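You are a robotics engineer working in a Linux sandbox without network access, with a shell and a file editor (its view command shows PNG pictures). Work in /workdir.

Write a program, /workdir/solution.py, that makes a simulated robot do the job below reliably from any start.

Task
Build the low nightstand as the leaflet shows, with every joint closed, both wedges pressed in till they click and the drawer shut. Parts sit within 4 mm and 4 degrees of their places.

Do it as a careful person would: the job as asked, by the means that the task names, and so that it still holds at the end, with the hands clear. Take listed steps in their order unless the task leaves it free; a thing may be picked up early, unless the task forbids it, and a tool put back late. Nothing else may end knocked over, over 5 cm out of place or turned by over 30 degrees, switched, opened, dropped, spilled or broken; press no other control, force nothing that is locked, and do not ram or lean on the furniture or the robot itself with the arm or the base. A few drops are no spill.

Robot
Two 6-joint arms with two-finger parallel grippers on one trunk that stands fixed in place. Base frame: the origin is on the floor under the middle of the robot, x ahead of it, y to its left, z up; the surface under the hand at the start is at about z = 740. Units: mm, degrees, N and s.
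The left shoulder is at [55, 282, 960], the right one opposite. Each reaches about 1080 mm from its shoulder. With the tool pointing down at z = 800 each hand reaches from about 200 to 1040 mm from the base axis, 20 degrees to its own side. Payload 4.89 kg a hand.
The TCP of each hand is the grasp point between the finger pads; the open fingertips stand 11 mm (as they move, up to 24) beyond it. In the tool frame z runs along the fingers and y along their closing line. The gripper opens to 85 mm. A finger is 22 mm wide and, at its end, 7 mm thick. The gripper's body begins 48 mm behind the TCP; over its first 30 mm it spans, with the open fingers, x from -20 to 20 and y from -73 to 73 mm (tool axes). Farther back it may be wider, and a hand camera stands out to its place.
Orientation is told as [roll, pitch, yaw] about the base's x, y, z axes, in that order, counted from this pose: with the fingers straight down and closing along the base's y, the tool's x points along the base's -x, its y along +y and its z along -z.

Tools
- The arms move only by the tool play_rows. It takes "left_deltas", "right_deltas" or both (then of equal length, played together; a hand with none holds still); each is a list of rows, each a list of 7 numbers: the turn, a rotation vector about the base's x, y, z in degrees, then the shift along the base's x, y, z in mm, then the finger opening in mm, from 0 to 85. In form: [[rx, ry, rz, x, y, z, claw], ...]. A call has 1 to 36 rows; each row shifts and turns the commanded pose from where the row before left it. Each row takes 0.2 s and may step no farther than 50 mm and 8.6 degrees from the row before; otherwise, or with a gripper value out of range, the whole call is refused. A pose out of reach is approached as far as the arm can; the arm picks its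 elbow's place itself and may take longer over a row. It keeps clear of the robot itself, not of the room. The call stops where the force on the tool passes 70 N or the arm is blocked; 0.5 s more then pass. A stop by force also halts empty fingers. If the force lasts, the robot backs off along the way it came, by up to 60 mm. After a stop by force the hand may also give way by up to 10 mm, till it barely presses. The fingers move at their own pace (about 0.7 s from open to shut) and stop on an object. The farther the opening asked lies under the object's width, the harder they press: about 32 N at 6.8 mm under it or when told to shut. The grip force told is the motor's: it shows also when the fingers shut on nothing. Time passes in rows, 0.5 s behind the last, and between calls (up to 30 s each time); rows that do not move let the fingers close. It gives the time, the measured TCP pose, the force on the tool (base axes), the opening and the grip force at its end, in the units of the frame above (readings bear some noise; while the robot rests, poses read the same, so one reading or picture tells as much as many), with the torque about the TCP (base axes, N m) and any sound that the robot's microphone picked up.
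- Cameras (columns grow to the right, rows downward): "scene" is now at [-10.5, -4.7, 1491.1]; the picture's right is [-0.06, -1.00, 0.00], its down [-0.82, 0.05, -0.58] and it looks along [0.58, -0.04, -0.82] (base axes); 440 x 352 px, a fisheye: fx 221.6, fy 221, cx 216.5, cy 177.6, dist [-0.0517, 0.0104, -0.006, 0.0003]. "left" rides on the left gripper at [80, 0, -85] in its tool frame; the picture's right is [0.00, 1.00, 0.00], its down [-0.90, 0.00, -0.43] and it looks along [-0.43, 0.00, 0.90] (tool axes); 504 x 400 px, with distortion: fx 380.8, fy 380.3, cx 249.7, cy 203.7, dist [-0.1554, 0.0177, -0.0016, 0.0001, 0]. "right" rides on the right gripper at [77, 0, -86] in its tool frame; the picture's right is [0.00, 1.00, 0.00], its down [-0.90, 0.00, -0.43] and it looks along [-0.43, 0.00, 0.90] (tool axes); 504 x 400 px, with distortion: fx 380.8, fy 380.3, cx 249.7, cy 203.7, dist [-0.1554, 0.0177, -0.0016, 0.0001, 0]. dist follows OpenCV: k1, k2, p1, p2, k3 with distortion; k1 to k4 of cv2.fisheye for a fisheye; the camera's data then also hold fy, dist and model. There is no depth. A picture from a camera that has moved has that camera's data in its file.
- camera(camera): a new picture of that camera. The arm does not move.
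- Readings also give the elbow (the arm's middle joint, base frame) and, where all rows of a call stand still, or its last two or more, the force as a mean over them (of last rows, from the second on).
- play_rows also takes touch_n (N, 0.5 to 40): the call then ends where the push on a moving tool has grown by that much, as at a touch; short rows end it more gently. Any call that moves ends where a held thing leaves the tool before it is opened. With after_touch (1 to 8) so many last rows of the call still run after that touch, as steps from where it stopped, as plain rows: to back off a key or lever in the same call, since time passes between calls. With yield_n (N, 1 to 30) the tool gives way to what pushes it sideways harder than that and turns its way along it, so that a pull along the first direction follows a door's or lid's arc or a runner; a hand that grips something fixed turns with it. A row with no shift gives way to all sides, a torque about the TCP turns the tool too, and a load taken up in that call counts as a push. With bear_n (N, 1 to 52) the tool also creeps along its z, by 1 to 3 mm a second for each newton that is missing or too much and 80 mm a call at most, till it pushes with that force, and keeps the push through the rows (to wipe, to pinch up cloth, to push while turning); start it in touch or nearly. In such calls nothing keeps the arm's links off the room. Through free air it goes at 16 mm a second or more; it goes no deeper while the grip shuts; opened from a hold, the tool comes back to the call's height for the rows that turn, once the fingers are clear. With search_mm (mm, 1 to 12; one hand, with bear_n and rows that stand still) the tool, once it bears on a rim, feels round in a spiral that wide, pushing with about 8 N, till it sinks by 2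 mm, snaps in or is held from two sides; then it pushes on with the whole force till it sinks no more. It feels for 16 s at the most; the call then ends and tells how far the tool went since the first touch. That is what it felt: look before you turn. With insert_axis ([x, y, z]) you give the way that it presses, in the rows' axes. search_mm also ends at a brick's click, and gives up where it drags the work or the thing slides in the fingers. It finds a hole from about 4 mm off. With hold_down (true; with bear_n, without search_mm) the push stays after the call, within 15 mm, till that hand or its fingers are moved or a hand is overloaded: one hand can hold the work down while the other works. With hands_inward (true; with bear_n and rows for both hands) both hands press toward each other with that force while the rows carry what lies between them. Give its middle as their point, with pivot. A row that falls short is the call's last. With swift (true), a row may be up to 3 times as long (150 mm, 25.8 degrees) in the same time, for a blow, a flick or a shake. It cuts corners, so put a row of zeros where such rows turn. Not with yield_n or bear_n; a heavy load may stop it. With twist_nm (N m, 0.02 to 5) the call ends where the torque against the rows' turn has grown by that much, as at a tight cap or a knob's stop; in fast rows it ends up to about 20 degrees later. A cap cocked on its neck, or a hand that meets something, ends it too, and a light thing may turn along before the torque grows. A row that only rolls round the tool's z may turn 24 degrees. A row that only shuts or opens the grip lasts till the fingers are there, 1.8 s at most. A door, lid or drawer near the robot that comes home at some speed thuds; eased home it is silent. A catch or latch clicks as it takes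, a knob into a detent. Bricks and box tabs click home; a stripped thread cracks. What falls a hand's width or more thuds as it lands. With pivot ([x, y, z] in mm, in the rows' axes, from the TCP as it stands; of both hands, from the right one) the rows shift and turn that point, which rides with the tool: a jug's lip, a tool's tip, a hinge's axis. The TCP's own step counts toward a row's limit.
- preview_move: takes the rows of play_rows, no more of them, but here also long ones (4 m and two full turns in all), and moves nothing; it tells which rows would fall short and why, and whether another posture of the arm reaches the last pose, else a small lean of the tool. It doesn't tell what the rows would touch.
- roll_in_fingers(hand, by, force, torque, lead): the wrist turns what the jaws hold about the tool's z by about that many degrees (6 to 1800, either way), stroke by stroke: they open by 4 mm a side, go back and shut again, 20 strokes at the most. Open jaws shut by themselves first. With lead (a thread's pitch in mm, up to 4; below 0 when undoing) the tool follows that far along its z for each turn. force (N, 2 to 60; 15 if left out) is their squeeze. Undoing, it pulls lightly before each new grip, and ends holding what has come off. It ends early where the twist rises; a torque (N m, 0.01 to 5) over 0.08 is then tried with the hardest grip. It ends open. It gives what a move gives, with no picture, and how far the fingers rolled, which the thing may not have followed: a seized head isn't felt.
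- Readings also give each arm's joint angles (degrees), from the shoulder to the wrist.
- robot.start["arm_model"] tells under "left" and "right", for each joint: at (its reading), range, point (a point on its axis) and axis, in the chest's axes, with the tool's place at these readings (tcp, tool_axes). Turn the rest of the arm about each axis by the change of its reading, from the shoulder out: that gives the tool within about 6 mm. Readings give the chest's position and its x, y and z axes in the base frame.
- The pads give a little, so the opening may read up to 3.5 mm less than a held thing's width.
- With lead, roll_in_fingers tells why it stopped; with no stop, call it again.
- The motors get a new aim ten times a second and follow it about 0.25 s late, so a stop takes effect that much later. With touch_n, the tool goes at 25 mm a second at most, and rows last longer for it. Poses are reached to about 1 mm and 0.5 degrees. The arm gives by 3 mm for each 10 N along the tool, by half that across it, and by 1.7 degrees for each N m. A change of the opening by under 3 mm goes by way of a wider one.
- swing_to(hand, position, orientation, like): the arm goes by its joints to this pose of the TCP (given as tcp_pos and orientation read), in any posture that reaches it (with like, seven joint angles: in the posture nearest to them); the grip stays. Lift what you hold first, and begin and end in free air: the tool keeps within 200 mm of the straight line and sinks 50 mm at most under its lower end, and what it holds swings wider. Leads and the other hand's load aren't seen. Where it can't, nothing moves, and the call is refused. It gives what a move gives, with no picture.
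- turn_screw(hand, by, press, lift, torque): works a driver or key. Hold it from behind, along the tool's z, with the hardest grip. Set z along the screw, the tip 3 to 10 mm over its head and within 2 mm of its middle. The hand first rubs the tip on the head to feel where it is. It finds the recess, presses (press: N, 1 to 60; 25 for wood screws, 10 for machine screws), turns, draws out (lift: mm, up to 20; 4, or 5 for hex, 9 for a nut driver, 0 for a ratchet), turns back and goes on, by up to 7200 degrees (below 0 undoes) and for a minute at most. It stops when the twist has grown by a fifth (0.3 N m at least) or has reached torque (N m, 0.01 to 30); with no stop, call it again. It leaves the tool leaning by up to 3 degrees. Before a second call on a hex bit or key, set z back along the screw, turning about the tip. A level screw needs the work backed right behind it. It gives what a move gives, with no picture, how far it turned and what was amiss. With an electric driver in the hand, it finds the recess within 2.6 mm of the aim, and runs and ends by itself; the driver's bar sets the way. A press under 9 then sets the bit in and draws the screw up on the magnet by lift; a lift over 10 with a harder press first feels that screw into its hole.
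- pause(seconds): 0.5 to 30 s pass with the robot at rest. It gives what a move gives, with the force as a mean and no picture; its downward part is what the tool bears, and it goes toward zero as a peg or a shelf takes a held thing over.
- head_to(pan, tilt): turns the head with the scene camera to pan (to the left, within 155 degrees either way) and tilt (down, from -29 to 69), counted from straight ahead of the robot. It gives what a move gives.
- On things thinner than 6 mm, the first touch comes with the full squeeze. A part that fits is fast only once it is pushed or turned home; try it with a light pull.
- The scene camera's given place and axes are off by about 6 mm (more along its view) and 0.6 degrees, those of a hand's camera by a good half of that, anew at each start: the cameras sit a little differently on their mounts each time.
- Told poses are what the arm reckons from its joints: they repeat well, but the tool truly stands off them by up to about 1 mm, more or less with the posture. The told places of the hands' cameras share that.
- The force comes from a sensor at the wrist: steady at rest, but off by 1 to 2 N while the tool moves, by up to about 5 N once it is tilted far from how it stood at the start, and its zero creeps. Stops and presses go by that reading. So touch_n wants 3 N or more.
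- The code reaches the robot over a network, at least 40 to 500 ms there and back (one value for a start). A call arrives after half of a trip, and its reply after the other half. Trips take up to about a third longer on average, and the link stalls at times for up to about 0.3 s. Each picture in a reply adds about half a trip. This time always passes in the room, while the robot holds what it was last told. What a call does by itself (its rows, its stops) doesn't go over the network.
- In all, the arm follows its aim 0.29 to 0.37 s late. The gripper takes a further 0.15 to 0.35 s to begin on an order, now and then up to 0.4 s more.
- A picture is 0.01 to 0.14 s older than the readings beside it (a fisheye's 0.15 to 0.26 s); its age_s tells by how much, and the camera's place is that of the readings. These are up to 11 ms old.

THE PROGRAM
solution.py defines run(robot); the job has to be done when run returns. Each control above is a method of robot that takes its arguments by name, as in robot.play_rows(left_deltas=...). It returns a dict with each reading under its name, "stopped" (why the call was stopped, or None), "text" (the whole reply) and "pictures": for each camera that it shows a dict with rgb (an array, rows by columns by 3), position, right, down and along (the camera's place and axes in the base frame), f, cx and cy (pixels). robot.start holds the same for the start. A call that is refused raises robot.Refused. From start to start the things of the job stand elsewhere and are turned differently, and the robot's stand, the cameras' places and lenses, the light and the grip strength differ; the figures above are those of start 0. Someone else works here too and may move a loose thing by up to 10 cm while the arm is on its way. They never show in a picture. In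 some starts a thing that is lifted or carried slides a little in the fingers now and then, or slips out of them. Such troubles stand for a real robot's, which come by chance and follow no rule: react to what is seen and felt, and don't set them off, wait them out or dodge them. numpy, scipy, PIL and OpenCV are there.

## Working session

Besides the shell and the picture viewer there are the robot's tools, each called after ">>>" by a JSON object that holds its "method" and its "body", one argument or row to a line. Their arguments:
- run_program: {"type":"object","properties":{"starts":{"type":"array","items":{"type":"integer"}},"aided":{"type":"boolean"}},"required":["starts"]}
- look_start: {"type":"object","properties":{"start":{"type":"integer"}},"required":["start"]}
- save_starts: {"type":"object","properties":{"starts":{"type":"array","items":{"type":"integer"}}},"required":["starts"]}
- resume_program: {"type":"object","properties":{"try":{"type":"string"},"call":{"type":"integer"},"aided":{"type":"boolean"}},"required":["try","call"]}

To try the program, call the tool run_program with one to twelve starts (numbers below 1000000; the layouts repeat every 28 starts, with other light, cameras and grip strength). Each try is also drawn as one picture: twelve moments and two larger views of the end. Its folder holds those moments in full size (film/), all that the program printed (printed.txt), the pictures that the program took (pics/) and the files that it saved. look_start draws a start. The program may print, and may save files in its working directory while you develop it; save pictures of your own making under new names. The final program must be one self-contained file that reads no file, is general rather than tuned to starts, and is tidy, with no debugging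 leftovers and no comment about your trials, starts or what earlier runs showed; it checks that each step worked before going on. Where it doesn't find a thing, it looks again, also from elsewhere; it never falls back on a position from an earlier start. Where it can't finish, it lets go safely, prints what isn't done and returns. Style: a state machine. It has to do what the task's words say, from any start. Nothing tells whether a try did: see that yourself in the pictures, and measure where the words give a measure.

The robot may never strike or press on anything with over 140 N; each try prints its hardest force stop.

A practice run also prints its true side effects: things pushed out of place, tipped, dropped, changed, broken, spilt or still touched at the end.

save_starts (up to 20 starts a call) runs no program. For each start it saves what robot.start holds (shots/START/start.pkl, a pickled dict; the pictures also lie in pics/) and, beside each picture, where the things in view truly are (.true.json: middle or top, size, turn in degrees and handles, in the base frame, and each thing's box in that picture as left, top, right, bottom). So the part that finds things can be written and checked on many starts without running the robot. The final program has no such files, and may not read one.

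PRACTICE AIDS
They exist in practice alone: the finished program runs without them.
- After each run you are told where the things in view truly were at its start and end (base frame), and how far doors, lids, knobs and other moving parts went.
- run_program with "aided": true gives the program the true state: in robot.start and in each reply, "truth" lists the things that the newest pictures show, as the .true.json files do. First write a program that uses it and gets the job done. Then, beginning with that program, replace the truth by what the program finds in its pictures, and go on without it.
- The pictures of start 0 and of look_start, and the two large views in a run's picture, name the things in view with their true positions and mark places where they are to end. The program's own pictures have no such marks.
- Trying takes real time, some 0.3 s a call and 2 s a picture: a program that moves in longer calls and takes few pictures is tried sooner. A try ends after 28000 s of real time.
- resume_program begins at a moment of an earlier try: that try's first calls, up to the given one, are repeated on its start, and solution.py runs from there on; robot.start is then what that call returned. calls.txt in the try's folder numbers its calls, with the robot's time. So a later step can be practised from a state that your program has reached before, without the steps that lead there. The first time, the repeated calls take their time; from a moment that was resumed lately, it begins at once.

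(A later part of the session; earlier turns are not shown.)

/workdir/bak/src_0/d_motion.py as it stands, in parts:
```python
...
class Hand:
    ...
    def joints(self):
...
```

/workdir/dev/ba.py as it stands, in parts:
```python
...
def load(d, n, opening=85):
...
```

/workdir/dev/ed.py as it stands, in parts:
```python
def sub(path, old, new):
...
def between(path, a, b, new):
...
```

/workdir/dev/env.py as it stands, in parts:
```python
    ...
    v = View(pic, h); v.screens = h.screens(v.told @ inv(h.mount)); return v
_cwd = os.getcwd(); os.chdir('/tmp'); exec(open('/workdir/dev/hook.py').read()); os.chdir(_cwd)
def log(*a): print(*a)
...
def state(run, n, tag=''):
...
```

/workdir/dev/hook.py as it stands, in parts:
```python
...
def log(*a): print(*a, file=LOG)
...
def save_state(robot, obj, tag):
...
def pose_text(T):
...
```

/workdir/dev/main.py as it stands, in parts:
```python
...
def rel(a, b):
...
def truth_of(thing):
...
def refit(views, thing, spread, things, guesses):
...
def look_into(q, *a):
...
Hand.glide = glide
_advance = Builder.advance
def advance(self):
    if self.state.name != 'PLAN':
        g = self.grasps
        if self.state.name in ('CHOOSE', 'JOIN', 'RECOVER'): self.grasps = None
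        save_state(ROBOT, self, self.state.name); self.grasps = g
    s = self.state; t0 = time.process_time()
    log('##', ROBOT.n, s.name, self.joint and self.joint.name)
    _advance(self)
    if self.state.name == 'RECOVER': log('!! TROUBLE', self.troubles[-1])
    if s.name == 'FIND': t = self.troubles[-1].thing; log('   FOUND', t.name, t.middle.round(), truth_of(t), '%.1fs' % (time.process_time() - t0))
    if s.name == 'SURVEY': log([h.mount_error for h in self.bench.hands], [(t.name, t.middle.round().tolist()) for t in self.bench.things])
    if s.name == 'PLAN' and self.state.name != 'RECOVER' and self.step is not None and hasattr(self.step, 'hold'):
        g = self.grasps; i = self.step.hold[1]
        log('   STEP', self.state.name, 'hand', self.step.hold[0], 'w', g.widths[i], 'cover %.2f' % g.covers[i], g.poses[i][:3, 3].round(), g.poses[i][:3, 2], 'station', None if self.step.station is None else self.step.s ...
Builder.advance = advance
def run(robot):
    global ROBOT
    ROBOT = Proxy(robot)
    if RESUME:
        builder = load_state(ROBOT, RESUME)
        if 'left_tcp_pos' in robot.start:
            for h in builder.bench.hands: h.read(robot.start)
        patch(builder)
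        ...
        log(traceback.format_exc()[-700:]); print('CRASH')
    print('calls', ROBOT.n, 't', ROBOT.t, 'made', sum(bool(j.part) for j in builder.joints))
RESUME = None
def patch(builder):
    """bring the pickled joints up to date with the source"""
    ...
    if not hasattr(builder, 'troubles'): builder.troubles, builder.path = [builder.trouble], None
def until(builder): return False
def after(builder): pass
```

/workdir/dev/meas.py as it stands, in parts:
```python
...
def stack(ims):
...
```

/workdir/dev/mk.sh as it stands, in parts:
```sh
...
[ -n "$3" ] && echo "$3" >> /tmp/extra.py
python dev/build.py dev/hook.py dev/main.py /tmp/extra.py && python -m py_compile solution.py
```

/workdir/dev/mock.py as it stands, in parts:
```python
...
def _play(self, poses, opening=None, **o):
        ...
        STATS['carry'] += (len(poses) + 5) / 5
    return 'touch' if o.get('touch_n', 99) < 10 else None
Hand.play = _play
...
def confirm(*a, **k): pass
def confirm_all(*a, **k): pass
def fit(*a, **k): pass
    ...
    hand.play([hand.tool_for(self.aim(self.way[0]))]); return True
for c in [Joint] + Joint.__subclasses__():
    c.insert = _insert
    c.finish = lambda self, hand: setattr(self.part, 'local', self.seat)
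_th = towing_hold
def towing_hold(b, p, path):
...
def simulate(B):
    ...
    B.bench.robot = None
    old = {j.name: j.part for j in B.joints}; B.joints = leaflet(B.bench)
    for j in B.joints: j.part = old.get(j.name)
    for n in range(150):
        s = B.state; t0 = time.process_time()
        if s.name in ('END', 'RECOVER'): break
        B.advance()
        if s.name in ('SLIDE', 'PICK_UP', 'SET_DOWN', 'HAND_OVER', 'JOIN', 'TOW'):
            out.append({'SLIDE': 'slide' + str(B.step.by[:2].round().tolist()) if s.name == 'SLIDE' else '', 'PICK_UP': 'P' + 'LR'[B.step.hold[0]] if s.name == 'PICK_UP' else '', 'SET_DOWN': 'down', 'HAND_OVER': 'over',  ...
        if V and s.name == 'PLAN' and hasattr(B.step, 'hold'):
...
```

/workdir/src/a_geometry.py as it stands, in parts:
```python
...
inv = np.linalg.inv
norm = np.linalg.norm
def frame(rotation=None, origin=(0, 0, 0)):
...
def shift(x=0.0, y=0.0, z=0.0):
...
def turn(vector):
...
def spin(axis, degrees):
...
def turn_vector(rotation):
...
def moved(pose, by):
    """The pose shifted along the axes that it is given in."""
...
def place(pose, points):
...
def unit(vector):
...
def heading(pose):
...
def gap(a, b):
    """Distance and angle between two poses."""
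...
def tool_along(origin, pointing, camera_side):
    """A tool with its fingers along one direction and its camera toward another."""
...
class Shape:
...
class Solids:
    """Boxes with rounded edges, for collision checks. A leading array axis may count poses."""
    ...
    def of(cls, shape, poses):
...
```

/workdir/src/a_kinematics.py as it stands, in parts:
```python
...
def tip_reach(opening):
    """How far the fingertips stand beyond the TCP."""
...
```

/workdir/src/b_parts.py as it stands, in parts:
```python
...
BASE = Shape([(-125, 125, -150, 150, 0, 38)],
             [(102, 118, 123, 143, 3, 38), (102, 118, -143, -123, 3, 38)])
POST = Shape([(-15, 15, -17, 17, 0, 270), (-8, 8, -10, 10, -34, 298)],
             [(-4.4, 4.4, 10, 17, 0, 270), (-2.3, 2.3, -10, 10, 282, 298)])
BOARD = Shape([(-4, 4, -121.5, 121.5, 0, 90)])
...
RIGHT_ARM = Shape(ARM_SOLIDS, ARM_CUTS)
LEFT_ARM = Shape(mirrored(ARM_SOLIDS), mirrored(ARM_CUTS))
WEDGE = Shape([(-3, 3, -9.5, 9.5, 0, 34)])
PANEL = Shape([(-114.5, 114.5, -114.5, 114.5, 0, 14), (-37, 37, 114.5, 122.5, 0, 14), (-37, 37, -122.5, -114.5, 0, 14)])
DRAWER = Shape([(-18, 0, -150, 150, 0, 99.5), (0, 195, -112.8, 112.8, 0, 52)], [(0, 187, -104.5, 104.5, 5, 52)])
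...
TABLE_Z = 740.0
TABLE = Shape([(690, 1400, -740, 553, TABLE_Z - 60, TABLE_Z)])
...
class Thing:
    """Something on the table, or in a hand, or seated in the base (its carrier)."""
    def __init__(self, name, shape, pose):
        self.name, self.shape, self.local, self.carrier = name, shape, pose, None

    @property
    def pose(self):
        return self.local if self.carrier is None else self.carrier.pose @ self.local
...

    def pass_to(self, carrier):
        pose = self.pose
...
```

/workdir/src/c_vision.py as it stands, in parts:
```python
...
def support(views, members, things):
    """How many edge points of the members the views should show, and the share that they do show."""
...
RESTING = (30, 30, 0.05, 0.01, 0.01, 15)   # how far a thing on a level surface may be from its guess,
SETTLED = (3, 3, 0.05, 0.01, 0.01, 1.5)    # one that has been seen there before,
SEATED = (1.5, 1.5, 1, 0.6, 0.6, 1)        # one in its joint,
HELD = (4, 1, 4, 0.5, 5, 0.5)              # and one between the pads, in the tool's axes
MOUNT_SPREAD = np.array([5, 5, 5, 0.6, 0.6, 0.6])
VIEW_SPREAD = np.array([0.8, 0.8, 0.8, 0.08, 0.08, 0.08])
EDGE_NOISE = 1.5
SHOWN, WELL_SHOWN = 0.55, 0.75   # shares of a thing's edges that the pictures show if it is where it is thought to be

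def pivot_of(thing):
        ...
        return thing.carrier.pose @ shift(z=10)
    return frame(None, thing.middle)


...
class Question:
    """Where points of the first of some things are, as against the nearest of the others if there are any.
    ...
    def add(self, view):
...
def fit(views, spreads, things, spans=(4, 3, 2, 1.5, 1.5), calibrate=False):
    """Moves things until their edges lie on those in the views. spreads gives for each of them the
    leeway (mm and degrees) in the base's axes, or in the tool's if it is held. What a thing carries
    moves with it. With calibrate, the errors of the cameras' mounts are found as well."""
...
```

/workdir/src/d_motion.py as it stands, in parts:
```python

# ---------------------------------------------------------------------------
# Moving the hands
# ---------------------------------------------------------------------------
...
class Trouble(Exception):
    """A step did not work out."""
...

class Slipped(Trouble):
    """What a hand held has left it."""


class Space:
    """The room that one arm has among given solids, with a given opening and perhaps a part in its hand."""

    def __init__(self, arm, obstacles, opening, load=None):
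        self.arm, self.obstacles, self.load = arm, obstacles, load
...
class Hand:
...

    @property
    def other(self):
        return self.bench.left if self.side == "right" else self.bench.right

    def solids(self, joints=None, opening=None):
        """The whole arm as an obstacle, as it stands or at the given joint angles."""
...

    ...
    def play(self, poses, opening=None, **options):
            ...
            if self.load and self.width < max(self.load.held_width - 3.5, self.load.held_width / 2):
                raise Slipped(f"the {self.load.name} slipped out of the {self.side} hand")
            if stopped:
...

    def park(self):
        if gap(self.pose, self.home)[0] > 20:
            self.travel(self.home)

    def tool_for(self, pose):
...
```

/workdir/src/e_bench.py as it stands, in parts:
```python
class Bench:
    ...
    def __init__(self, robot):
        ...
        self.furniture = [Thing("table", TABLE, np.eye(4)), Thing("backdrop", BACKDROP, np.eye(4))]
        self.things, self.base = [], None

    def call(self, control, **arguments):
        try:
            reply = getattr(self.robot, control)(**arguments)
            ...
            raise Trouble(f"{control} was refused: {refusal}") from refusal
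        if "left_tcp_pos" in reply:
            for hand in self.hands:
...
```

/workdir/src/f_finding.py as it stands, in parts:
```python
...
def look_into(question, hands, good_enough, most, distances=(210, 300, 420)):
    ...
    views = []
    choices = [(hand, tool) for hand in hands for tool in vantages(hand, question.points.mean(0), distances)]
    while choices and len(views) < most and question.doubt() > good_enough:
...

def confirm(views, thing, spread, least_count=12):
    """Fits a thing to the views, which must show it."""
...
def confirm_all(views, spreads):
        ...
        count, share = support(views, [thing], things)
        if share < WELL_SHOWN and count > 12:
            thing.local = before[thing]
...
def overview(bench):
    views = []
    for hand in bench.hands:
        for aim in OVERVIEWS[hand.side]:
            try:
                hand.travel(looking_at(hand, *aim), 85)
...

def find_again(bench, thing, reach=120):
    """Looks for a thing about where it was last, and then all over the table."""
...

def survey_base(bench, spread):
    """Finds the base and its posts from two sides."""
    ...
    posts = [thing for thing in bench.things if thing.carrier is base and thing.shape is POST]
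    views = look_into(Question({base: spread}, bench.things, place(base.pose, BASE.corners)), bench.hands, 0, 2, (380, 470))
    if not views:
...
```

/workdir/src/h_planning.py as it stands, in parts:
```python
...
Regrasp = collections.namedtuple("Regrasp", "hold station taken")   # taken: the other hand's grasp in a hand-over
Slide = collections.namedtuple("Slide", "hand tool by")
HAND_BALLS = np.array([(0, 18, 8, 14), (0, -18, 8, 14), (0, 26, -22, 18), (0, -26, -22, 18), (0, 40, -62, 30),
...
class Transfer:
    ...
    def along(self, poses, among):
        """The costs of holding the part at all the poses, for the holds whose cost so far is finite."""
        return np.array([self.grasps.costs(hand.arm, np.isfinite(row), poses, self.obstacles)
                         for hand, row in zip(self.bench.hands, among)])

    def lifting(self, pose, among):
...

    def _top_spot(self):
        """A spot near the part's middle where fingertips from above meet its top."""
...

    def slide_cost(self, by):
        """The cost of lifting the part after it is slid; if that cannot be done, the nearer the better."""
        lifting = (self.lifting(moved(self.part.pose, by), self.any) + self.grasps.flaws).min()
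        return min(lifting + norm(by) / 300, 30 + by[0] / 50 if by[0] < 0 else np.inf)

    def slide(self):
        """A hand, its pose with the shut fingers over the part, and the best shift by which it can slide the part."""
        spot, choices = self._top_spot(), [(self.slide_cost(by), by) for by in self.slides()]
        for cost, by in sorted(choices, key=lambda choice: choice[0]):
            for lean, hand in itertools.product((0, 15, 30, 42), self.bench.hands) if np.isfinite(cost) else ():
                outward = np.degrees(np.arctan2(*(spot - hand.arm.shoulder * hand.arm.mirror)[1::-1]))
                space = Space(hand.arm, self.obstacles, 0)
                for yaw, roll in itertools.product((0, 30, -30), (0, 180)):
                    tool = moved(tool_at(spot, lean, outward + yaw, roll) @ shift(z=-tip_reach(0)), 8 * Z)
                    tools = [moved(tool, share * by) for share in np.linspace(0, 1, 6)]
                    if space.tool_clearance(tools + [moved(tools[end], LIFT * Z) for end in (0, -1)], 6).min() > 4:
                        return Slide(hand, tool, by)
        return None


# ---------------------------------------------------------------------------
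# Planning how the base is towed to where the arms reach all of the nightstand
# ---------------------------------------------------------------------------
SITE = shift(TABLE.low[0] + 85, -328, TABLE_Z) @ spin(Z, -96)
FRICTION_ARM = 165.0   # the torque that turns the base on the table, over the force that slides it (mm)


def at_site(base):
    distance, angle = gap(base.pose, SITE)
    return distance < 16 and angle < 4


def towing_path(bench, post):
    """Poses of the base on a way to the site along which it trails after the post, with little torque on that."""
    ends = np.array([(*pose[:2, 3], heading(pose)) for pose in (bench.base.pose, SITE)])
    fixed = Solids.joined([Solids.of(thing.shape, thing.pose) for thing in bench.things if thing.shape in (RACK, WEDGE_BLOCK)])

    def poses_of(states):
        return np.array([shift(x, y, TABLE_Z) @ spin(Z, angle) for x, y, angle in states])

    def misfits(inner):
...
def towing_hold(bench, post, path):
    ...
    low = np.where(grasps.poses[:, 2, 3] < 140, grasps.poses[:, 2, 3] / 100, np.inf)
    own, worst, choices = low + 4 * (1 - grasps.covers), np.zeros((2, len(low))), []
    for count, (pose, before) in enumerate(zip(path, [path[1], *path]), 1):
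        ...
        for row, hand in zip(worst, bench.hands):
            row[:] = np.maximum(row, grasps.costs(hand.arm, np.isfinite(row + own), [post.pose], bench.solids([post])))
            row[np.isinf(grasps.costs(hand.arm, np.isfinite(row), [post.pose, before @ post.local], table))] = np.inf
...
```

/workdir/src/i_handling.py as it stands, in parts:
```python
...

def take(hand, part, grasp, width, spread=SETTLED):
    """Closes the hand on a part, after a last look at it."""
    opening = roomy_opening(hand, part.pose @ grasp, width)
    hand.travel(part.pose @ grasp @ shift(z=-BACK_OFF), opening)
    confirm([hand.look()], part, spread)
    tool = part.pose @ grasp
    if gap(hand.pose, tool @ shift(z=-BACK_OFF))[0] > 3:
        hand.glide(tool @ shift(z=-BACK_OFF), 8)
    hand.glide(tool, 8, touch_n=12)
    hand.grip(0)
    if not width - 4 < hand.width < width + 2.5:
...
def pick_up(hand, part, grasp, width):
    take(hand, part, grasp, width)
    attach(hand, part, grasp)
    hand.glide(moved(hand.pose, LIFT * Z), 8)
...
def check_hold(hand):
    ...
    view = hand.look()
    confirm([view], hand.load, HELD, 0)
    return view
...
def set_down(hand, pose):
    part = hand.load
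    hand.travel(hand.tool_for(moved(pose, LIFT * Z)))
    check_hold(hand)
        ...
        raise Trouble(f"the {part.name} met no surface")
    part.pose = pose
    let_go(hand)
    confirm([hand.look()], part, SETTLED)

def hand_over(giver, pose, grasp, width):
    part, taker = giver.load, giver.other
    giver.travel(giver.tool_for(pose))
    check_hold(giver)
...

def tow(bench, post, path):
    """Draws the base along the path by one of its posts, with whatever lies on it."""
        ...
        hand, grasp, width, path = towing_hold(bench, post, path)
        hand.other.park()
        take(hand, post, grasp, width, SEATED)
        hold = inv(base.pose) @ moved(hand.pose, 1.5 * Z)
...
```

```bash
cd /workdir; cp -r src bak/src_1; python - <<'E'
exec(open('dev/ed.py').read())
# ---- things
sub('src/b_parts.py', '''        self.name, self.shape, self.local, self.carrier = name, shape, pose, None
''', '''        self.name, self.shape, self.local, self.carrier = name, shape, pose, None
        self.rested = None                   # where it lay before it was picked up
        self.clamped = self.held_width = 0   # the width between the faces that are gripped, and the opening read
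''')
sub('src/b_parts.py', '''    def pass_to(self, carrier):''', '''    @property
    def corners(self):
        return place(self.pose, self.shape.corners)

    def pass_to(self, carrier):''')
sub('src/c_vision.py', '''    return frame(None, thing.middle)
''', '''    return frame(thing.carrier and thing.carrier.pose[:3, :3], thing.middle)
''')
sub('src/c_vision.py', "leeway (mm and degrees) in the base's axes, or in the tool's if it is held. What", "leeway (mm and degrees) in the axes of its carrier, or else of the room. What")
# ---- hand
sub('src/d_motion.py', '''    """What a hand held has left it."""
''', '''    """What a hand held has left it."""

    def __init__(self, hand):
        super().__init__(f"the {hand.load.name} slipped out of the {hand.side} hand")
        self.thing, hand.load = hand.load, None
        self.thing.pass_to(None)
''')
sub('src/d_motion.py', '''raise Slipped(f"the {self.load.name} slipped out of the {self.side} hand")''', "raise Slipped(self)")
sub('src/d_motion.py', '''    def park(self):
        if gap(self.pose, self.home)[0] > 20:
            self.travel(self.home)
''', '''    def approach(self, target, opening=None):
        """Travels to where a piece of work begins, with the other hand out of the way."""
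        self.other.park()
        self.bench.attempt = self, target
        self.travel(target, opening)

    def misgivings(self, tools):
        """Costs for tool poses that are like those from which a piece of work has failed."""
        return sum(3.0 * (norm(tools[:, :3, 3] - failed[:3, 3], axis=1) < 85)
                   * ((tools[:, :3, :3] * failed[:3, :3]).sum((1, 2)) > 2.96)
                   for hand, failed in self.bench.failed if hand is self)

    def park(self):
        if not self.load and gap(self.pose, self.home)[0] > 20:
            self.travel(self.home)

    def retreat(self):
        """Draws back from whatever the hand may be touching."""
        if not self.load and 2 < self.width and self.opening == 0:
            self.grip(self.width + 12)
        ways = [unit(way) for way in (-self.pose[:3, 2], Z, Z - self.pose[:3, 2], -X)]
        gaps = [self.space().tool_clearance([moved(self.pose, length * way) for length in (0, 10, 25, 45)]) for way in ways]
        best = int(np.argmax([row.sum() for row in gaps]))
        if gaps[best][0] < 15 and gaps[best][-1] > gaps[best][0]:
            self.line(moved(self.pose, 45 * ways[best]), 8, touch_n=25)
''')
sub('src/e_bench.py', '''        self.things, self.base = [], None
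''', '''        self.things, self.base = [], None
        self.attempt, self.failed = None, []   # (hand, pose) at the start of the latest piece of work, and of failed ones
        self.clicks = 0
''')
sub('src/e_bench.py', '''        if "left_tcp_pos" in reply:''', '''        self.clicks += "click" in reply["text"].lower()
        if "left_tcp_pos" in reply:''')
# ---- finding
between('src/f_finding.py', "def confirm(views", "def confirm_all", '''def confirm(views, thing, spread, guesses=None):
    """Fits a thing to the views, which must show it. A loose one that shows poorly is searched for nearby."""
    before, held, things = thing.pose, isinstance(thing.carrier, Hand), views[0].hand.bench.things
    count, share = refit(views, thing, spread, things, guesses or (SLIDES if held else NUDGES))
    if thing.carrier is None and share < WELL_SHOWN and is_level(thing):
        fitted, others = thing.pose, [other for other in things if thing not in (other, other.carrier)]
        recognise(views, thing, others, (thing.middle[:2], 60), [(before[:3, :3], thing.corners[:, 2].min())], SOME_YAWS)
        again = support(views, [thing], things)
        if again[0] * (again[1] - 0.4) > 1.1 * count * (share - 0.4):
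            count, share = again
        else:
            thing.pose = fitted
    if share < SHOWN and count >= FEW_POINTS or count < FEW_POINTS and not held:
        thing.pose = before
        raise Lost(thing)


def is_level(thing):
    """Whether a thing lies on a level surface."""
    heights = thing.corners[:, 2]
    return np.sum(heights < heights.min() + 0.7) >= 4


''')
sub('src/f_finding.py', "if share < WELL_SHOWN and count > 12:", "if share < WELL_SHOWN and count >= FEW_POINTS:")
sub('src/c_vision.py', "EDGE_NOISE = 1.5\n", "EDGE_NOISE, FEW_POINTS = 1.5, 12\n")
between('src/f_finding.py', "def find_again(", "def survey_base", '''def find_again(bench, thing, reach):
    """Looks for a thing about where it was last, and then all over the table."""
    known = bench.things
    others = [other for other in known if thing not in (other, other.carrier)]
    (x, y, _), size = thing.middle, norm(thing.shape.high - thing.shape.low) / 2
    rested = thing.pose if thing.rested is None else thing.rested
    lowest = place(rested, thing.shape.corners)[:, 2].min()
    top = max(place(rested @ inv(thing.pose), t.corners)[:, 2].max() for t in known if t not in others)
    unseen = Shape([(x - reach - size, x + reach + size, y - reach - size, y + reach + size, TABLE_Z, top + 10)])
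    zone, bench.things = ((x, y), reach), others + [Thing("unseen things", unseen, np.eye(4))]
    try:
        views = look_around(bench, ((x, y), reach + size / 2), others, 3)
        if not recognise(views, thing, others, zone, [(rested[:3, :3], lowest)], ALL_YAWS):
            views = look_around(bench, ((x, y), reach + size), others, 2, views)
            if not (recognise(views, thing, others, zone, ways_to_lie(thing, others, zone), ALL_YAWS)
                    or recognise_anywhere(views + overview(bench), thing, others)):
                raise Lost(thing)
        thing.rested = None
    finally:
        bench.things = known


''')
sub('src/f_finding.py', '''    for hand in bench.hands:
        for aim in OVERVIEWS[hand.side]:
            try:''', '''    for hand in [hand for hand in bench.hands if not hand.load]:
        for aim in OVERVIEWS[hand.side]:
            try:''')
sub('src/f_finding.py', '''    views = look_into(Question({base: spread}, bench.things, place(base.pose, BASE.corners)), bench.hands, 0, 2, (380, 470))''',
 '''    views = look_into(Question({base: spread}, bench.things, base.corners), bench.hands, 0, 2, (380, 470))''')
sub('src/f_finding.py', '''    choices = [(hand, tool) for hand in hands for tool in vantages(hand, question.points.mean(0), distances)]''',
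 '''    choices = [(hand, tool) for hand in hands if not hand.load for tool in vantages(hand, question.points.mean(0), distances)]''')
# ---- planning
sub('src/h_planning.py', '''        return np.array([self.grasps.costs(hand.arm, np.isfinite(row), poses, self.obstacles)
''', '''        return np.array([self.grasps.costs(hand.arm, np.isfinite(row), poses, self.obstacles)
                         + hand.misgivings(poses[-1] @ self.grasps.poses)
''')
between('src/h_planning.py', "    def _top_spot(self):", "# ---------------------------------------------------------------------------\n# Planning how the base is towed", '''    def slide_cost(self, by):
        """The cost of lifting the part after it is slid; if that cannot be done, the nearer the better."""
        lifting = (self.lifting(moved(self.part.pose, by), self.any) + self.grasps.flaws).min()
        return min(lifting + norm(by) / 300, 30 + by[0] / 50 if by[0] < 0 else np.inf)


# ---------------------------------------------------------------------------
# Planning work with the shut fingertips
# ---------------------------------------------------------------------------
def fingertips_on(bench, part, spot, inward, by):
    """The best (hand, tool pose) with the shut fingertips just short of a spot of the part, from which they can
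    push inward and go by the shift; None if there is none."""
    across = unit(np.cross(inward, [0.6, 0.8, 0.1]))
    pointings = [(0, inward)] + [(lean, turn(inward * azimuth) @ turn(across * lean) @ inward)
                                 for lean in (12, 24, 36, 46) for azimuth in range(0, 360, 30)]
    leans = np.repeat([lean for lean, _ in pointings], 12)
    tools = np.array([tool_along(spot - (8 + lean / 5) * inward, pointing, across) @ spin(Z, roll) @ shift(z=-tip_reach(0))
                      for lean, pointing in pointings for roll in range(0, 360, 30)])
    stages = [(tools, ()), (tools @ shift(z=-BACK_OFF), ())]
    stages += [(shift(*(share * by + 8 * inward)) @ tools, [part]) for share in np.linspace(0, 1, int(norm(by) / 35) + 2)]
    costs = np.array([leans / 10 + hand.misgivings(tools) + np.zeros(len(tools)) for hand in bench.hands])
    for (row, hand), (poses, without) in itertools.product(zip(costs, bench.hands), stages):
        live = np.flatnonzero(np.isfinite(row))
        if len(live):
            gaps = Space(hand.arm, bench.solids(without), 0).tool_clearance(poses[live], 12)
            slack = hand.arm.joints(poses[live])[1]
            row[live] += np.where((gaps < 3) | (slack < 3), np.inf, ((12 - gaps) / 6 + (25 - slack).clip(0) / 8) / len(stages))
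    side, best = best_of(costs)
    return (bench.hands[side], tools[best]) if np.isfinite(costs).any() else None


def top_spot(part, near):
    """A spot where fingertips from above meet the part's top, near a given point."""
    steps, levels = np.arange(-30, 31, 3.0), np.unique(part.corners[:, 2].round()) - 1
    columns = np.stack(np.meshgrid(*(near[:2, None] + steps), levels, indexing="ij"), -1)
    filled = part.shape.distance(place(inv(part.pose), columns.reshape(-1, 3))).reshape(columns.shape[:3]) < 0
    tops = (columns[..., 2] * filled).max(2).astype(np.float32)
    highest = (tops >= cv2.dilate(tops, np.ones((9, 9)))) & (tops > 0)
    merits = cv2.GaussianBlur(highest.astype(np.float32), (0, 0), 2) - np.hypot(steps, steps[:, None]) / 100
    i, j = best_of(np.where(highest, -merits, np.inf))
    return np.array([*columns[i, j, 0, :2], tops[i, j] + 1])


def best_slide(bench, part, cost_of):
    """The way to slide a part over the table, by the shift of the least cost; None if there is none."""
    obstacles, centroid, choices = bench.solids([part]), place(part.pose, part.shape.centroid), []
    for angle, length in itertools.product(range(0, 360, 15), (30, 50, 75, 105, 150, 210)):
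        by = turn(Z * angle) @ (length * X)
        poses = np.array([moved(part.pose, share * by + 15 * Z) for share in np.linspace(0, 1, 6)])
        gaps = Solids.of(part.shape, poses).clearance(obstacles, 12)
        if gaps.min() > gaps[0] - 1 and (np.abs(centroid + by - TABLE.middle) < (TABLE.high - TABLE.low) / 2 - 65)[:2].all():
            choices.append((cost_of(by), by))
    for cost, by in sorted(choices, key=lambda choice: choice[0])[:12]:
        found = np.isfinite(cost) and fingertips_on(bench, part, top_spot(part, centroid), -Z, by)
        if found:
            return Slide(part, *found, by)
    return None


''')
sub('src/h_planning.py', '"hand tool by"', '"part hand tool by"')
sub('src/h_planning.py', "SITE = shift(TABLE.low[0] + 85, -328, TABLE_Z) @ spin(Z, -96)", "SITE = shift(TABLE.low[0] + 100, -324, TABLE_Z) @ spin(Z, -95)")
between('src/h_planning.py', "def at_site(", "def towing_path", '''def off_site(base):
    """How far the base is from the site, as a share of what all the joints allow."""
    distance, angle = gap(base.pose, SITE)
    return max(distance / 12, angle / 3)


''')
sub('src/h_planning.py', "        own, worst" if False else "    own, worst, choices = low + 4 * (1 - grasps.covers), np.zeros((2, len(low))), []", 
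 "    own = np.array([low + 4 * (1 - grasps.covers) + hand.misgivings(post.pose @ grasps.poses) for hand in bench.hands])\n    worst, choices = np.where(np.isfinite(own), 0, np.inf), []")
sub('src/h_planning.py', "np.isfinite(row + own), [post.pose]", "np.isfinite(row), [post.pose]")
# ---- handling
sub('src/i_handling.py', '''    hand.travel(part.pose @ grasp @ shift(z=-BACK_OFF), opening)
    confirm([hand.look()], part, spread)
    tool = part.pose @ grasp
    if gap(hand.pose, tool @ shift(z=-BACK_OFF))[0] > 3:
        hand.glide(tool @ shift(z=-BACK_OFF), 8)
    hand.glide(tool, 8, touch_n=12)
''', '''    hand.glide(come_before(hand, part, grasp, opening, spread), 8, touch_n=12)
''')
sub('src/i_handling.py', '''def take(hand, part, grasp, width, spread=SETTLED):
    """Closes the hand on a part, after a last look at it."""
''', '''def come_before(hand, part, grasp, opening, spread):
    """Brings the hand to just short of a pose in the part's frame, and after a last look tells where that pose is."""
    expected = part.pose @ grasp
    hand.approach(expected @ shift(z=-BACK_OFF), opening)
    confirm([hand.look()], part, spread)
    tool = part.pose @ grasp
    distance, angle = gap(tool, expected)
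    if distance > 14 or angle > 7:
        raise Moved(f"the {part.name} has moved")
    if distance > 3 or angle > 2:
        hand.glide(tool @ shift(z=-BACK_OFF), 8)
    return tool


def take(hand, part, grasp, width, spread=SETTLED):
    """Closes the hand on a part."""
''')
sub('src/i_handling.py', '''    take(hand, part, grasp, width)
    attach''', '''    take(hand, part, grasp, width, SETTLED if is_level(part) else ASKEW)
    part.rested = part.pose
    attach''')
sub('src/c_vision.py', "HELD = (4, 1, 4", "ASKEW = (3, 3, 3, 2, 2, 2)                 # one that leans on something,\nHELD = (4, 1, 4")
sub('src/i_handling.py', "confirm([view], hand.load, HELD, 0)", "confirm([view], hand.load, HELD)")
sub('src/i_handling.py', '''    hand.travel(hand.tool_for(moved(pose, LIFT * Z)))''', '''    hand.approach(hand.tool_for(moved(pose, LIFT * Z)))''')
sub('src/i_handling.py', '''    part.pose = pose
    let_go''', '''    part.pose, part.rested = pose, None
    let_go''')
sub('src/i_handling.py', "giver.travel(giver.tool_for(pose))", "giver.approach(giver.tool_for(pose))")
between('src/i_handling.py', "def slide(", "def tow(", '''def slide(part, hand, tool, by):
    """Slides a part over the table under the fingertips."""
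    hand.glide(come_before(hand, part, inv(part.pose) @ tool, 0, SETTLED), 10, touch_n=12)
    if not hand.line(moved(hand.pose, -24 * Z), 4, touch_n=12):
        raise Lost(part)
    before = hand.pose
    hand.line(moved(hand.pose, by), 8, bear_n=16 + DENSITY * part.shape.volume, insert_axis=[0, 0, -1])
    part.pose = moved(part.pose, (hand.pose - before)[:3, 3] * (1, 1, 0))
    hand.glide(moved(hand.pose, 15 * Z), 8)
    hand.glide(hand.pose @ shift(z=-BACK_OFF), 15)
    confirm([hand.look()], part, RESTING)


''')
sub('src/i_handling.py', "        hand.other.park()\n        take(hand, post", "        take(hand, post")
sub('src/d_motion.py', '''class Slipped(Trouble):''', '''class Moved(Trouble):
    """A thing has been found, but too far from where it was for the plan to hold."""


class Slipped(Trouble):''')
E
cat > src/j_joints.py <<'E'


# ---------------------------------------------------------------------------
# The joints, in the base's frame
# ---------------------------------------------------------------------------
class Joint:
    """The place of one part in the nightstand, and the way of putting it there."""
    shape = None
    turns = [np.eye(4)]   # the turns that leave the part the same
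    inward = -Z           # the direction in which it goes home
    way = ()              # shifts from the seat: where the hand lets go, places it passes, where it starts
    entry = ()            # the shift at which the part is about to meet its mates
    tips = ()             # the points of the part that have to find their way in
    play = (1, 1, 4)      # and by how much they may miss it
    pushes = (6, 12)      # the forces with which the hand tries to bring it in
    drop = 2.5            # how far it may be short of its depth when it is let go
    button = ()           # the point at which it is pressed home
    press_force = 20      # and how hard

    def __init__(self, bench, name, seat, mates=()):
        self.bench, self.name, self.seat, self.mates = bench, name, seat, mates
        self.part, self.presses, self.closed = None, 0, False

    def preference(self, grasps):
        """Costs of grasps that do not suit the joint."""
        return 0.0

    def guides(self):
        """The things that the part goes into, with their leeway."""
        return {mate.part: SEATED for mate in self.mates} or {self.bench.base: SETTLED}

    def aim(self, by=(0, 0, 0)):
        """The seat so shifted, where the mates as last seen put it."""
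        nominal = shift(*by) @ self.seat
        tips = place(nominal, self.tips)
        errors = [mate.part.local @ inv(mate.seat) for mate in self.mates if mate.part] or [np.eye(4)]
        if len(errors) == 1:
            middle, found, yaw = tips.mean(0), place(errors[0], tips.mean(0)), heading(errors[0])
        else:
            nearest = [tips[norm(tips[:, :2] - mate.seat[:2, 3], axis=1).argmin()] for mate in self.mates]
            ends = np.array([place(error, tip) for error, tip in zip(errors, nearest)])
            middle, found = np.mean(nearest, 0), ends.mean(0)
            yaw = np.degrees(np.cross(unit(nearest[1] - nearest[0]), unit(ends[1] - ends[0]))[2])
        return self.bench.base.pose @ shift(*found) @ spin(Z, yaw) @ shift(*-middle) @ nominal

    def costs(self, transfer, among):
        """For each of the part's turns, the costs of making the joint with each hold."""
        among = among + self.preference(transfer.grasps)
        return np.array([among + transfer.along([self.aim(by) @ same for by in self.way], among) for same in self.turns])

    def error(self, part, by=(0, 0, 0)):
        """How far the part's tips are from the seat so shifted, in the base's axes."""
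        return (place(part.pose, self.tips) - place(self.aim(by), self.tips)) @ self.bench.base.pose[:3, :3]

    def short(self, part, by=(0, 0, 0)):
        """How far the part has yet to go to the seat so shifted."""
        return -(self.error(part, by) @ self.inward).min()

    def in_line(self, part, by):
        """Whether the part is within so many mm of its way in."""
        errors = self.error(part)
        return (norm(np.cross(errors, self.inward), axis=1).max() < by and gap(part.pose, self.aim())[1] < 1.5 * by
                and self.short(part) < norm(self.entry) + by - 4)

    def question(self, part, spread, scales):
        return Question({part: spread, **self.guides()}, self.bench.things, place(part.pose, self.tips),
                        self.bench.base.pose[:3, :3].T / np.array(scales)[:, None])

    def measure(self, hand):
        """Finds how the held part stands to its mates, with the other hand's camera too if need be."""
        views = [check_hold(hand)]
        question = self.question(hand.load, HELD, self.play)
        question.add(views[0])
        confirm_all(views + look_into(question, [hand.other], 0.6, 2), question.spreads)

    def align(self, hand, by):
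        """Brings the held part to the seat so shifted, to within the arm's finest steps."""
        aim = self.aim(by)
        hand.glide(hand.tool_for(aim), 5)
        for _ in range(4):
            pose = hand.load.pose
            askew = np.abs(turn_vector(aim[:3, :3] @ pose[:3, :3].T)).max() > 0.36
            off = (place(aim, self.tips) - place(pose, self.tips)).mean(0)
            if not askew and np.abs(off).max() < 0.62:
                return
            hand.glide(hand.tool_for(aim if askew else moved(pose, off * (np.abs(off) > 0.5))), 5)

    def make(self, hand):
        """Puts the held part in and lets go of it."""
        part = hand.load
        hand.approach(hand.tool_for(self.aim(self.way[-1])))
        for _ in range(4):
            self.measure(hand)
            self.align(hand, self.entry)
            start = hand.pose
            if self.insert(hand, part):
                break
            hand.glide(start, 6)
        else:
            raise Trouble(f"the {self.name} does not go in")
        self.receive(part)
        let_go(hand, self.bench.base)

    def receive(self, part):
        self.part, self.presses = part, 0

    def advance(self, hand, length, step, force):
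        """Moves the hand inward till it has gone so far or pushes so hard."""
        return hand.line(moved(hand.pose, length * self.bench.base.pose[:3, :3] @ self.inward), step, touch_n=force)

    def insert(self, hand, part):
        """Moves the part in till it bears, and tells whether it is then as deep as it should be."""
        for push in self.pushes:
            if self.short(part, self.way[0]) > 1.5:
                self.advance(hand, self.short(part, self.way[0]) + 1 + push / 3, 4, push)
        return self.short(part, self.way[0]) < self.drop

    def inspect(self):
        """Finds how the part that was put in sits."""
        part, hand = self.part, min(self.bench.hands, key=lambda hand: gap(hand.pose, self.part.pose)[0])
        left_at = self.error(part).mean(0) @ self.inward
        part.pose = self.aim(self.inward * left_at * (self.inward[2] == 0))
        spread = np.array(ASKEW) + 5 * np.append(np.abs(self.inward), np.zeros(3))
        question, views = self.question(part, spread, (2, 2, 2) - np.abs(self.inward)), [hand.look()]
        question.add(views[0])
        views += look_into(question, self.bench.hands, 0.7, 2)
        here = self.error(part).mean(0) @ self.inward
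        confirm(views, part, spread, [np.append(self.inward * (-depth - here), np.zeros(3))
                                      for depth in np.arange(0, norm(self.entry), 7)])
        confirm_all(views, question.spreads)

    def is_home(self):
        return self.short(self.part) < 2

    def press(self):
        """Presses the part home with the fingertips."""
        part, inward = self.part, self.bench.base.pose[:3, :3] @ self.inward
        self.presses += 1
        found = fingertips_on(self.bench, part, place(part.pose, self.button), inward, self.short(part) * inward)
        if not found:
            raise Trouble(f"no hand can press the {self.name} home")
        hand, tool = found
        hand.glide(come_before(hand, part, inv(part.pose) @ tool, 0, ASKEW), 10, touch_n=12)
        start = hand.pose
        self.push_home(hand, self.short(part) + 20)
        part.pose = moved(part.pose, inward * np.clip((hand.pose - start)[:3, 3] @ inward - 8, 0, self.short(part)))
        hand.glide(moved(hand.pose, -20 * inward), 10)
        hand.glide(hand.pose @ shift(z=-BACK_OFF), 15, touch_n=12)

    def push_home(self, hand, length):
        self.advance(hand, length + self.press_force / 3, 4, self.press_force)


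class PostJoint(Joint):
    shape, way, entry, tips = POST, [(0, 0, 0), (0, 0, 48)], (0, 0, 38), [(0, 0, -34)]
    drop, button = 14, (0, 0, 298)

    def preference(self, grasps):
        heights, upward = grasps.poses[:, 2, 3], grasps.poses[:, 2, 2]
        return np.where((heights < 140) & (upward < 0.05), np.maximum(heights - 80, 0) / 60, np.inf)


class BoardJoint(Joint):
    shape, tips = BOARD, [(0, -121.5, 0), (0, 121.5, 0)]
    turns = [np.eye(4), spin(Z, 180), shift(z=90) @ spin(X, 180), shift(z=90) @ spin(Y, 180)]
    play, drop, button = (0.7, 1.5, 4), 10, (0, 0, 90)

    def __init__(self, bench, name, seat, mates):
        super().__init__(bench, name, seat, mates)
        depth = mates[0].seat[2, 3] + POST.solids[0, 2, 1] - seat[2, 3]
        self.way, self.entry = [(0, 0, 4), (0, 0, depth / 2), (0, 0, depth + 38)], (0, 0, depth + 4)


class ArmJoint(Joint):
    way, entry, tips = [(0, 0, 0), (0, 0, 34), (-12, 0, 40)], (0, 0, 32), [(0, 0, 0)]
    button = (-24, 0, 28)

    def __init__(self, bench, name, shape, post):
        super().__init__(bench, name, shift(*post.seat[:3, 3] + POST.solids[0, 2, 1] * Z), [post])
        self.shape = shape


class WedgeJoint(Joint):
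    shape, turns = WEDGE, [np.eye(4), spin(Z, 180)]
    way, entry, tips = [(0, 0, 6), (0, 0, 32)], (0, 0, 20), [(0, 0, 0)]
    pushes, drop, button, press_force = (6,), 5, (0, 0, 34), 40

    def receive(self, part):
        super().receive(part)
        self.clicks_before = self.bench.clicks

    def guides(self):
        arm = self.mates[0]
        return {arm.part: SEATED, arm.mates[0].part: SEATED}

    def is_home(self):
        return self.bench.clicks > self.clicks_before


class PanelJoint(Joint):
    shape, tips = PANEL, [(0, -122.5, 0), (0, 122.5, 0)]
    turns = [np.eye(4), spin(Z, 180), shift(z=14) @ spin(X, 180), shift(z=14) @ spin(Y, 180)]
    way, entry = [(0, 0, 0), (0, 0, 45)], (0, 0, 32)
    play, pushes, drop, button = (2.5, 1.5, 4), (5,), 6, (0, 0, 14)


class DrawerJoint(Joint):
    shape, tips, inward = DRAWER, [(195, -112.8, 0), (195, 112.8, 0)], X
    way, entry = [(-60, 0, 0), (-140, 0, 4), (-220, 0, 5)], (-203, 0, 5)
    play, pushes, drop, button, press_force = (5, 2, 3), (10,), 10, (-18, 0, 35), 10

    def insert(self, hand, part):
        if not super().insert(hand, part):
            return False
        hand.line(moved(hand.pose, -9 * Z), 3, touch_n=4)
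        return True


def leaflet(bench):
    """The joints in the order in which they are to be made."""
    posts = [PostJoint(bench, "right post", shift(110, -133, 38)),
             PostJoint(bench, "left post", shift(110, 133, 38) @ spin(Z, 180))]
    boards = [BoardJoint(bench, f"{name} back board", shift(110, 0, 38 + 90 * level), posts)
              for level, name in enumerate(("lowest", "middle", "top"))]
    arms = [ArmJoint(bench, "left side arm", LEFT_ARM, posts[1]), ArmJoint(bench, "right side arm", RIGHT_ARM, posts[0])]
    wedges = [WedgeJoint(bench, f"{side} wedge", shift(z=12) @ arm.seat, [arm]) for side, arm in zip(("left", "right"), arms)]
    return [*posts, *boards, *arms, *wedges, PanelJoint(bench, "top panel", shift(10, 0, 308), arms),
            DrawerJoint(bench, "drawer", shift(-106, 0, 235), arms)]
E
cat > src/z_machine.py <<'E'


# ---------------------------------------------------------------------------
# The state machine
# ---------------------------------------------------------------------------
State = enum.Enum("State", "SURVEY CHOOSE PLAN SLIDE PICK_UP SET_DOWN HAND_OVER JOIN CHECK PRESS TOW RECOVER FIND LEAVE END")
MOST_TROUBLES, MOST_STATES = 14, 120   # for one joint


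class Builder:
    """Each state has a method of its name, which does its work and gives the next state."""

    def __init__(self, robot):
        self.bench = Bench(robot)
        self.joints = leaflet(self.bench)
        self.state, self.troubles, self.states = State.SURVEY, [], 0
        self.joint = self.part = self.path = self.step = self.grasps = None
        self.missing = {}   # things to be looked for, and how far from where they were

    def advance(self):
        self.states += 1
        if len(self.troubles) > MOST_TROUBLES or self.states > MOST_STATES:
            self.state = State.LEAVE
        try:
            self.state = getattr(self, self.state.name.lower())()
        except Trouble as trouble:
            print(f"{self.state.name}: {trouble}")
            self.troubles.append((self.state, trouble))
            self.state = State.RECOVER

    def survey(self):
        survey(self.bench)
        return State.CHOOSE

    def choose(self):
        """Settles what is next: a joint, or the towing of the base, or a part that is in the way of that."""
        bench, open_joints = self.bench, [joint for joint in self.joints if not joint.closed]
        if not open_joints:
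            return State.LEAVE
        self.joint, self.path, bench.attempt = open_joints[0], None, None
        if self.joint.part:
            return State.CHECK
        held = [hand.load for hand in bench.hands if hand.load]
        if self.joints[0].closed and off_site(bench.base) > (2 if self.joints[1].closed and len(self.troubles) < 4 else 1):
            self.path = towing_path(bench, self.joints[0].part)
            swept = Solids.of(BASE, np.array(self.path))
            parts = held or [part for part in bench.loose() if not rides(part.pose, part.shape)
                             and swept.clearance(Solids.of(part.shape, part.pose), 9).min() < 8]
            if not parts:
                return State.TOW
            self.part = min(parts, key=lambda part: part.middle[0])
        elif held:
            self.part, self.path = held[0], None if held[0].shape is self.joint.shape else [bench.base.pose]
        elif self.part not in bench.loose(self.joint.shape):
            self.part = min(bench.loose(self.joint.shape), key=lambda part: abs(part.middle[1]))
        self.joint = next(joint for joint in open_joints if joint.shape is self.part.shape)
        return State.PLAN

    def plan(self):
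        """Settles the next thing to do with the part."""
        bench, part, joint = self.bench, self.part, self.joint
        transfer = Clearing(bench, part, self.path) if self.path else Transfer(bench, part)
        self.grasps, self.step = transfer.grasps, None
        if not transfer.held:
            if self.path and part.shape is not POST:
                self.step = best_slide(bench, part, transfer.slide_cost)
            elif joint is self.joints[0] and joint.costs(transfer, transfer.any).min() > 4:
                self.step = best_slide(bench, bench.base, functools.partial(cost_with_base_slid, transfer, joint))
            if not self.step and not np.isfinite(transfer.present()).any():
                self.step = best_slide(bench, part, Transfer(bench, part).slide_cost)
            if self.step:
                return State.SLIDE
        costs = None if self.path else joint.costs(transfer, transfer.any)
        self.step = transfer.aside(joint) if self.path else transfer.first_step(costs.min(0))
        if self.step is None:
            raise Trouble(f"there is no way to get the {part.name} to its place")
        if not transfer.held:
            return State.PICK_UP
        if self.step.station is None:
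            part.local = part.local @ inv(joint.turns[costs[:, self.step.hold[0], -1].argmin()])
            return State.JOIN
        return State.SET_DOWN if self.step.taken is None else State.HAND_OVER

    def slide(self):
        slide(*self.step)
        return State.CHOOSE

    def pick_up(self):
        side, grasp = self.step.hold
        pick_up(self.bench.hands[side], self.part, self.grasps.poses[grasp], self.grasps.widths[grasp])
        return State.PLAN

    def set_down(self):
        set_down(self.part.carrier, self.step.station)
        return State.CHOOSE

    def hand_over(self):
        grasp = self.step.taken
        hand_over(self.part.carrier, self.step.station, self.grasps.poses[grasp], self.grasps.widths[grasp])
        return State.PLAN

    def join(self):
        self.joint.make(self.part.carrier)
        return State.CHECK

    def check(self):
        joint = self.joint
        joint.inspect()
        if joint.in_line(joint.part, 4):
            if joint.is_home():
                joint.closed, self.troubles, self.states, self.bench.failed = True, [], 0, []
                return State.CHOOSE
            if joint.presses < 3:
                return State.PRESS
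        self.reopen(joint.part)
        raise Trouble(f"the {joint.name} does not sit as it should")

    def reopen(self, part):
        """Takes a part for loose again."""
        for joint in self.joints:
            if joint.part is part:
                joint.part, joint.closed = None, False
        part.pass_to(None)

    def press(self):
        self.joint.press()
        return State.CHECK

    def tow(self):
        tow(self.bench, self.joints[0].part, self.path)
        return State.CHOOSE

    def recover(self):
        """Gets the hands clear, and notes what has to be looked for or done in another way."""
        bench, (state, trouble) = self.bench, self.troubles[-1]
        if isinstance(trouble, Slipped):
            if state is State.JOIN and self.joint.in_line(trouble.thing, 8):
                trouble.thing.pass_to(bench.base)
                self.joint.receive(trouble.thing)
            else:
                self.missing[trouble.thing] = 200
        elif isinstance(trouble, Lost):
            thing = trouble.thing
            if thing.carrier is bench.base and state is State.CHECK and thing is self.joint.part:
                self.reopen(thing)
            if not isinstance(thing.carrier, Hand):
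                self.missing[thing.carrier or thing] = 120
        elif bench.attempt and not isinstance(trouble, Moved):
            bench.failed.append(bench.attempt)
        for hand in bench.hands:
            hand.retreat()
        return State.SURVEY if state is State.SURVEY else State.FIND

    def find(self):
        if not self.missing:
            return State.CHOOSE
        thing, reach = next(iter(self.missing.items()))
        find_again(self.bench, thing, reach)
        del self.missing[thing]
        return State.FIND

    def leave(self):
        """Lets go of what is still held, takes the hands away and tells what is not done."""
        for hand in self.bench.hands:
            for action in (lay_aside, lower_and_let_go, Hand.park):
                try:
                    action(hand)
                except Trouble as trouble:
                    print(f"LEAVE: {trouble}")
        undone = [joint.name for joint in self.joints if not joint.closed]
        print("Not done: " + ", ".join(undone) if undone else "The nightstand is built.")
        return State.END


def run(robot):
    builder = Builder(robot)
    while builder.state is not State.END:
        builder.advance()
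E
python - <<'E'
exec(open('/workdir/dev/ed.py').read())
sub('src/i_handling.py', "def hand_over(", '''def lay_aside(hand):
    """Puts what the hand holds down on some free place."""
    if hand.load:
        transfer = Transfer(hand.bench, hand.load)
        costs, moves = transfer.regrasps(transfer.present(), transfer.any, kinds=[True])
        if moves:
            set_down(hand, moves[best_of(costs)].station)


def lower_and_let_go(hand):
    """Lowers what the hand holds onto whatever is under it."""
    if hand.load:
        hand.line(moved(hand.pose, (TABLE_Z - 5 - hand.load.corners[:, 2].min()) * Z), 5, touch_n=5)
        let_go(hand)


def hand_over(''')
sub('src/h_planning.py', '''# ---------------------------------------------------------------------------
# Planning how the base is towed''', '''def cost_with_base_slid(transfer, joint, by):
    """The cost of a joint once the bare base has been slid by so much."""
    base, before = transfer.bench.base, transfer.bench.base.pose
    base.pose = moved(before, by)
    cost = joint.costs(Transfer(transfer.bench, transfer.part), transfer.any).min()
    base.pose = before
    return cost + norm(by) / 100


# ---------------------------------------------------------------------------
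# Planning how the base is towed''')
# dev
between('dev/main.py', "_advance = Builder.advance", "def run(robot):", '''_advance = Builder.advance
def advance(self):
    if self.state.name != 'PLAN':
        g = self.grasps
        if self.state.name not in ('PICK_UP', 'HAND_OVER'): self.grasps = None
        tr = self.troubles
        if self.state.name != 'RECOVER': self.troubles = [(s, Trouble(str(t))) for s, t in tr]
        if self.state.name not in ('PICK_UP', 'HAND_OVER', 'RECOVER'): save_state(ROBOT, self, self.state.name)
        self.grasps = g; self.troubles = tr
    s = self.state; t0 = time.process_time(); miss = list(self.missing)
    if s.name not in ('CHOOSE', 'PLAN', 'RECOVER'): log('##', ROBOT.n, s.name, self.joint and self.joint.name, 't=%.0f' % ROBOT.t)
    _advance(self)
    if self.state.name == 'RECOVER': log('!! TROUBLE', ROBOT.n, s.name, self.troubles[-1][1])
    if s.name == 'FIND' and miss and self.state.name != 'RECOVER': t = miss[0]; log('   FOUND', t.name, t.middle.round(), truth_of(t), '%.1fs' % (time.process_time() - t0))
    if s.name == 'SURVEY': log([h.mount_error for h in self.bench.hands], [(t.name, t.middle.round().tolist()) for t in self.bench.things])
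    if s.name == 'CHECK' and self.joint.part: log('   CHECKED', self.joint.name, self.state.name, self.joint.error(self.joint.part).round(1).tolist(), rel(self.joint.seat, self.joint.part.local))
    if s.name == 'TOW': log('   TOWED', pose_text(self.bench.base.pose))
    if s.name == 'PLAN' and self.state.name == 'SLIDE': log('   STEP SLIDE', self.step.part.name, self.step.by.round(), self.step.tool[:3, 2], '%.1fs' % (time.process_time() - t0))
    if s.name == 'PLAN' and self.state.name != 'RECOVER' and self.step is not None and hasattr(self.step, 'hold'):
        g = self.grasps; i = self.step.hold[1]
        log('   STEP', self.state.name, 'hand', self.step.hold[0], 'w', g.widths[i], 'cover %.2f' % g.covers[i], g.poses[i][:3, 3].round(), g.poses[i][:3, 2], 'station', None if self.step.station is None else place(self.step.station, self.part.shape.centroid).round(), self.step.taken, '%.1fs' % (time.process_time() - t0))
Builder.advance = advance
''')
between('dev/main.py', "def patch(builder):", "def until", "def patch(builder): upgrade(builder)\n")
sub('dev/main.py', "sum(bool(j.part) for j in builder.joints)", "sum(j.closed for j in builder.joints)")
s = open('/workdir/dev/hook.py').read() + '''def upgrade(builder):
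    """bring the pickled state up to date with the source"""
    b = builder.bench; old = {j.name: j for j in builder.joints}; new = leaflet(b)
    for j in new:
        if j.name in old:
            o = old[j.name]; j.part = o.part; j.closed = getattr(o, 'closed', bool(o.part))
            for k in ('presses', 'clicks_before'):
                if hasattr(o, k): setattr(j, k, getattr(o, k))
            if builder.joint is o: builder.joint = j
    builder.joints = new; builder.troubles = []; builder.states = 0
    for o, k, v in [(builder, 'missing', {}), (builder, 'path', None), (b, 'attempt', None), (b, 'failed', []), (b, 'clicks', 0)] + [(t, 'rested', None) for t in b.things]:
        if not hasattr(o, k): setattr(o, k, v)
'''
open('/workdir/dev/hook.py','w').write(s)
between('dev/mock.py', "for c in [Joint]", "_th = towing_hold", '''def _inspect(self):
    self.part.local = self.seat if self.presses or self.shape not in (WEDGE, DRAWER) else shift(*self.way[0]) @ self.seat
    self.bench.clicks += self.presses
for c in [Joint] + Joint.__subclasses__():
    c.insert = _insert; c.inspect = _inspect
''')
sub('dev/mock.py', '''    old = {j.name: j.part for j in B.joints}; B.joints = leaflet(B.bench)
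    for j in B.joints: j.part = old.get(j.name)
    for n in range(150):''', '''    upgrade(B)
    for n in range(250):''')
sub('dev/mock.py', "if s.name in ('END', 'RECOVER'): break", "if s.name in ('END', 'LEAVE') or len(B.troubles) > 2: break")
sub('dev/mock.py', "'JOIN', 'TOW'):", "'JOIN', 'TOW', 'PRESS', 'RECOVER'):")
sub('dev/mock.py', "'TOW': 'TOW'}", "'TOW': 'TOW', 'PRESS': 'press', 'RECOVER': '!!'}")
sub('dev/mock.py', "return 'touch' if o.get('touch_n', 99) < 10 else None", "return 'touch' if o.get('touch_n') and sys._getframe(2).f_code.co_name in ('slide', 'set_down') else None")
E
V=1 python dev/mock.py 0 | tail -8
```

```text
left wedge JOIN hand 1 w 6.0 cover 0.29 [ 0. 11. 42.] [ 0.   -0.71 -0.71] station None 0.3s
right wedge PICK_UP hand 1 w 19.0 cover 0.13 [-10.   0.  39.] [ 0.71  0.   -0.71] station None 1.7s
right wedge JOIN hand 1 w 19.0 cover 0.13 [-10.   0.  39.] [ 0.71  0.   -0.71] station None 1.0s
top panel PICK_UP hand 0 w 14.0 cover 1.00 [-95. -19.   7.] [0.97 0.26 0.  ] station None 1.7s
top panel JOIN hand 0 w 14.0 cover 1.00 [-95. -19.   7.] [ 0.97  0.26 -0.  ] station None 0.4s
drawer PICK_UP hand 0 w 18.0 cover 0.94 [-9. -7. 89.] [ 0.    0.5  -0.87] station None 1.0s
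drawer JOIN hand 0 w 18.0 cover 0.94 [-9. -7. 89.] [-0.    0.5  -0.87] station None 0.0s
PR down PR [right post] slide[-25.0, -43.0] PR down slide[-38.0, -65.0] TOW TOW PR [left post] PL over [lowest back board] PL over [middle back board] PL over [top back board] PR down PR [left side arm] PR down PR [right side arm] PR [left wedge] press PR [right wedge] press PL [top panel] PL [drawer] press LEAVE drawer {'rows': 3576, 'looks': 88, 'carry': 218.59999999999997} 87s
```

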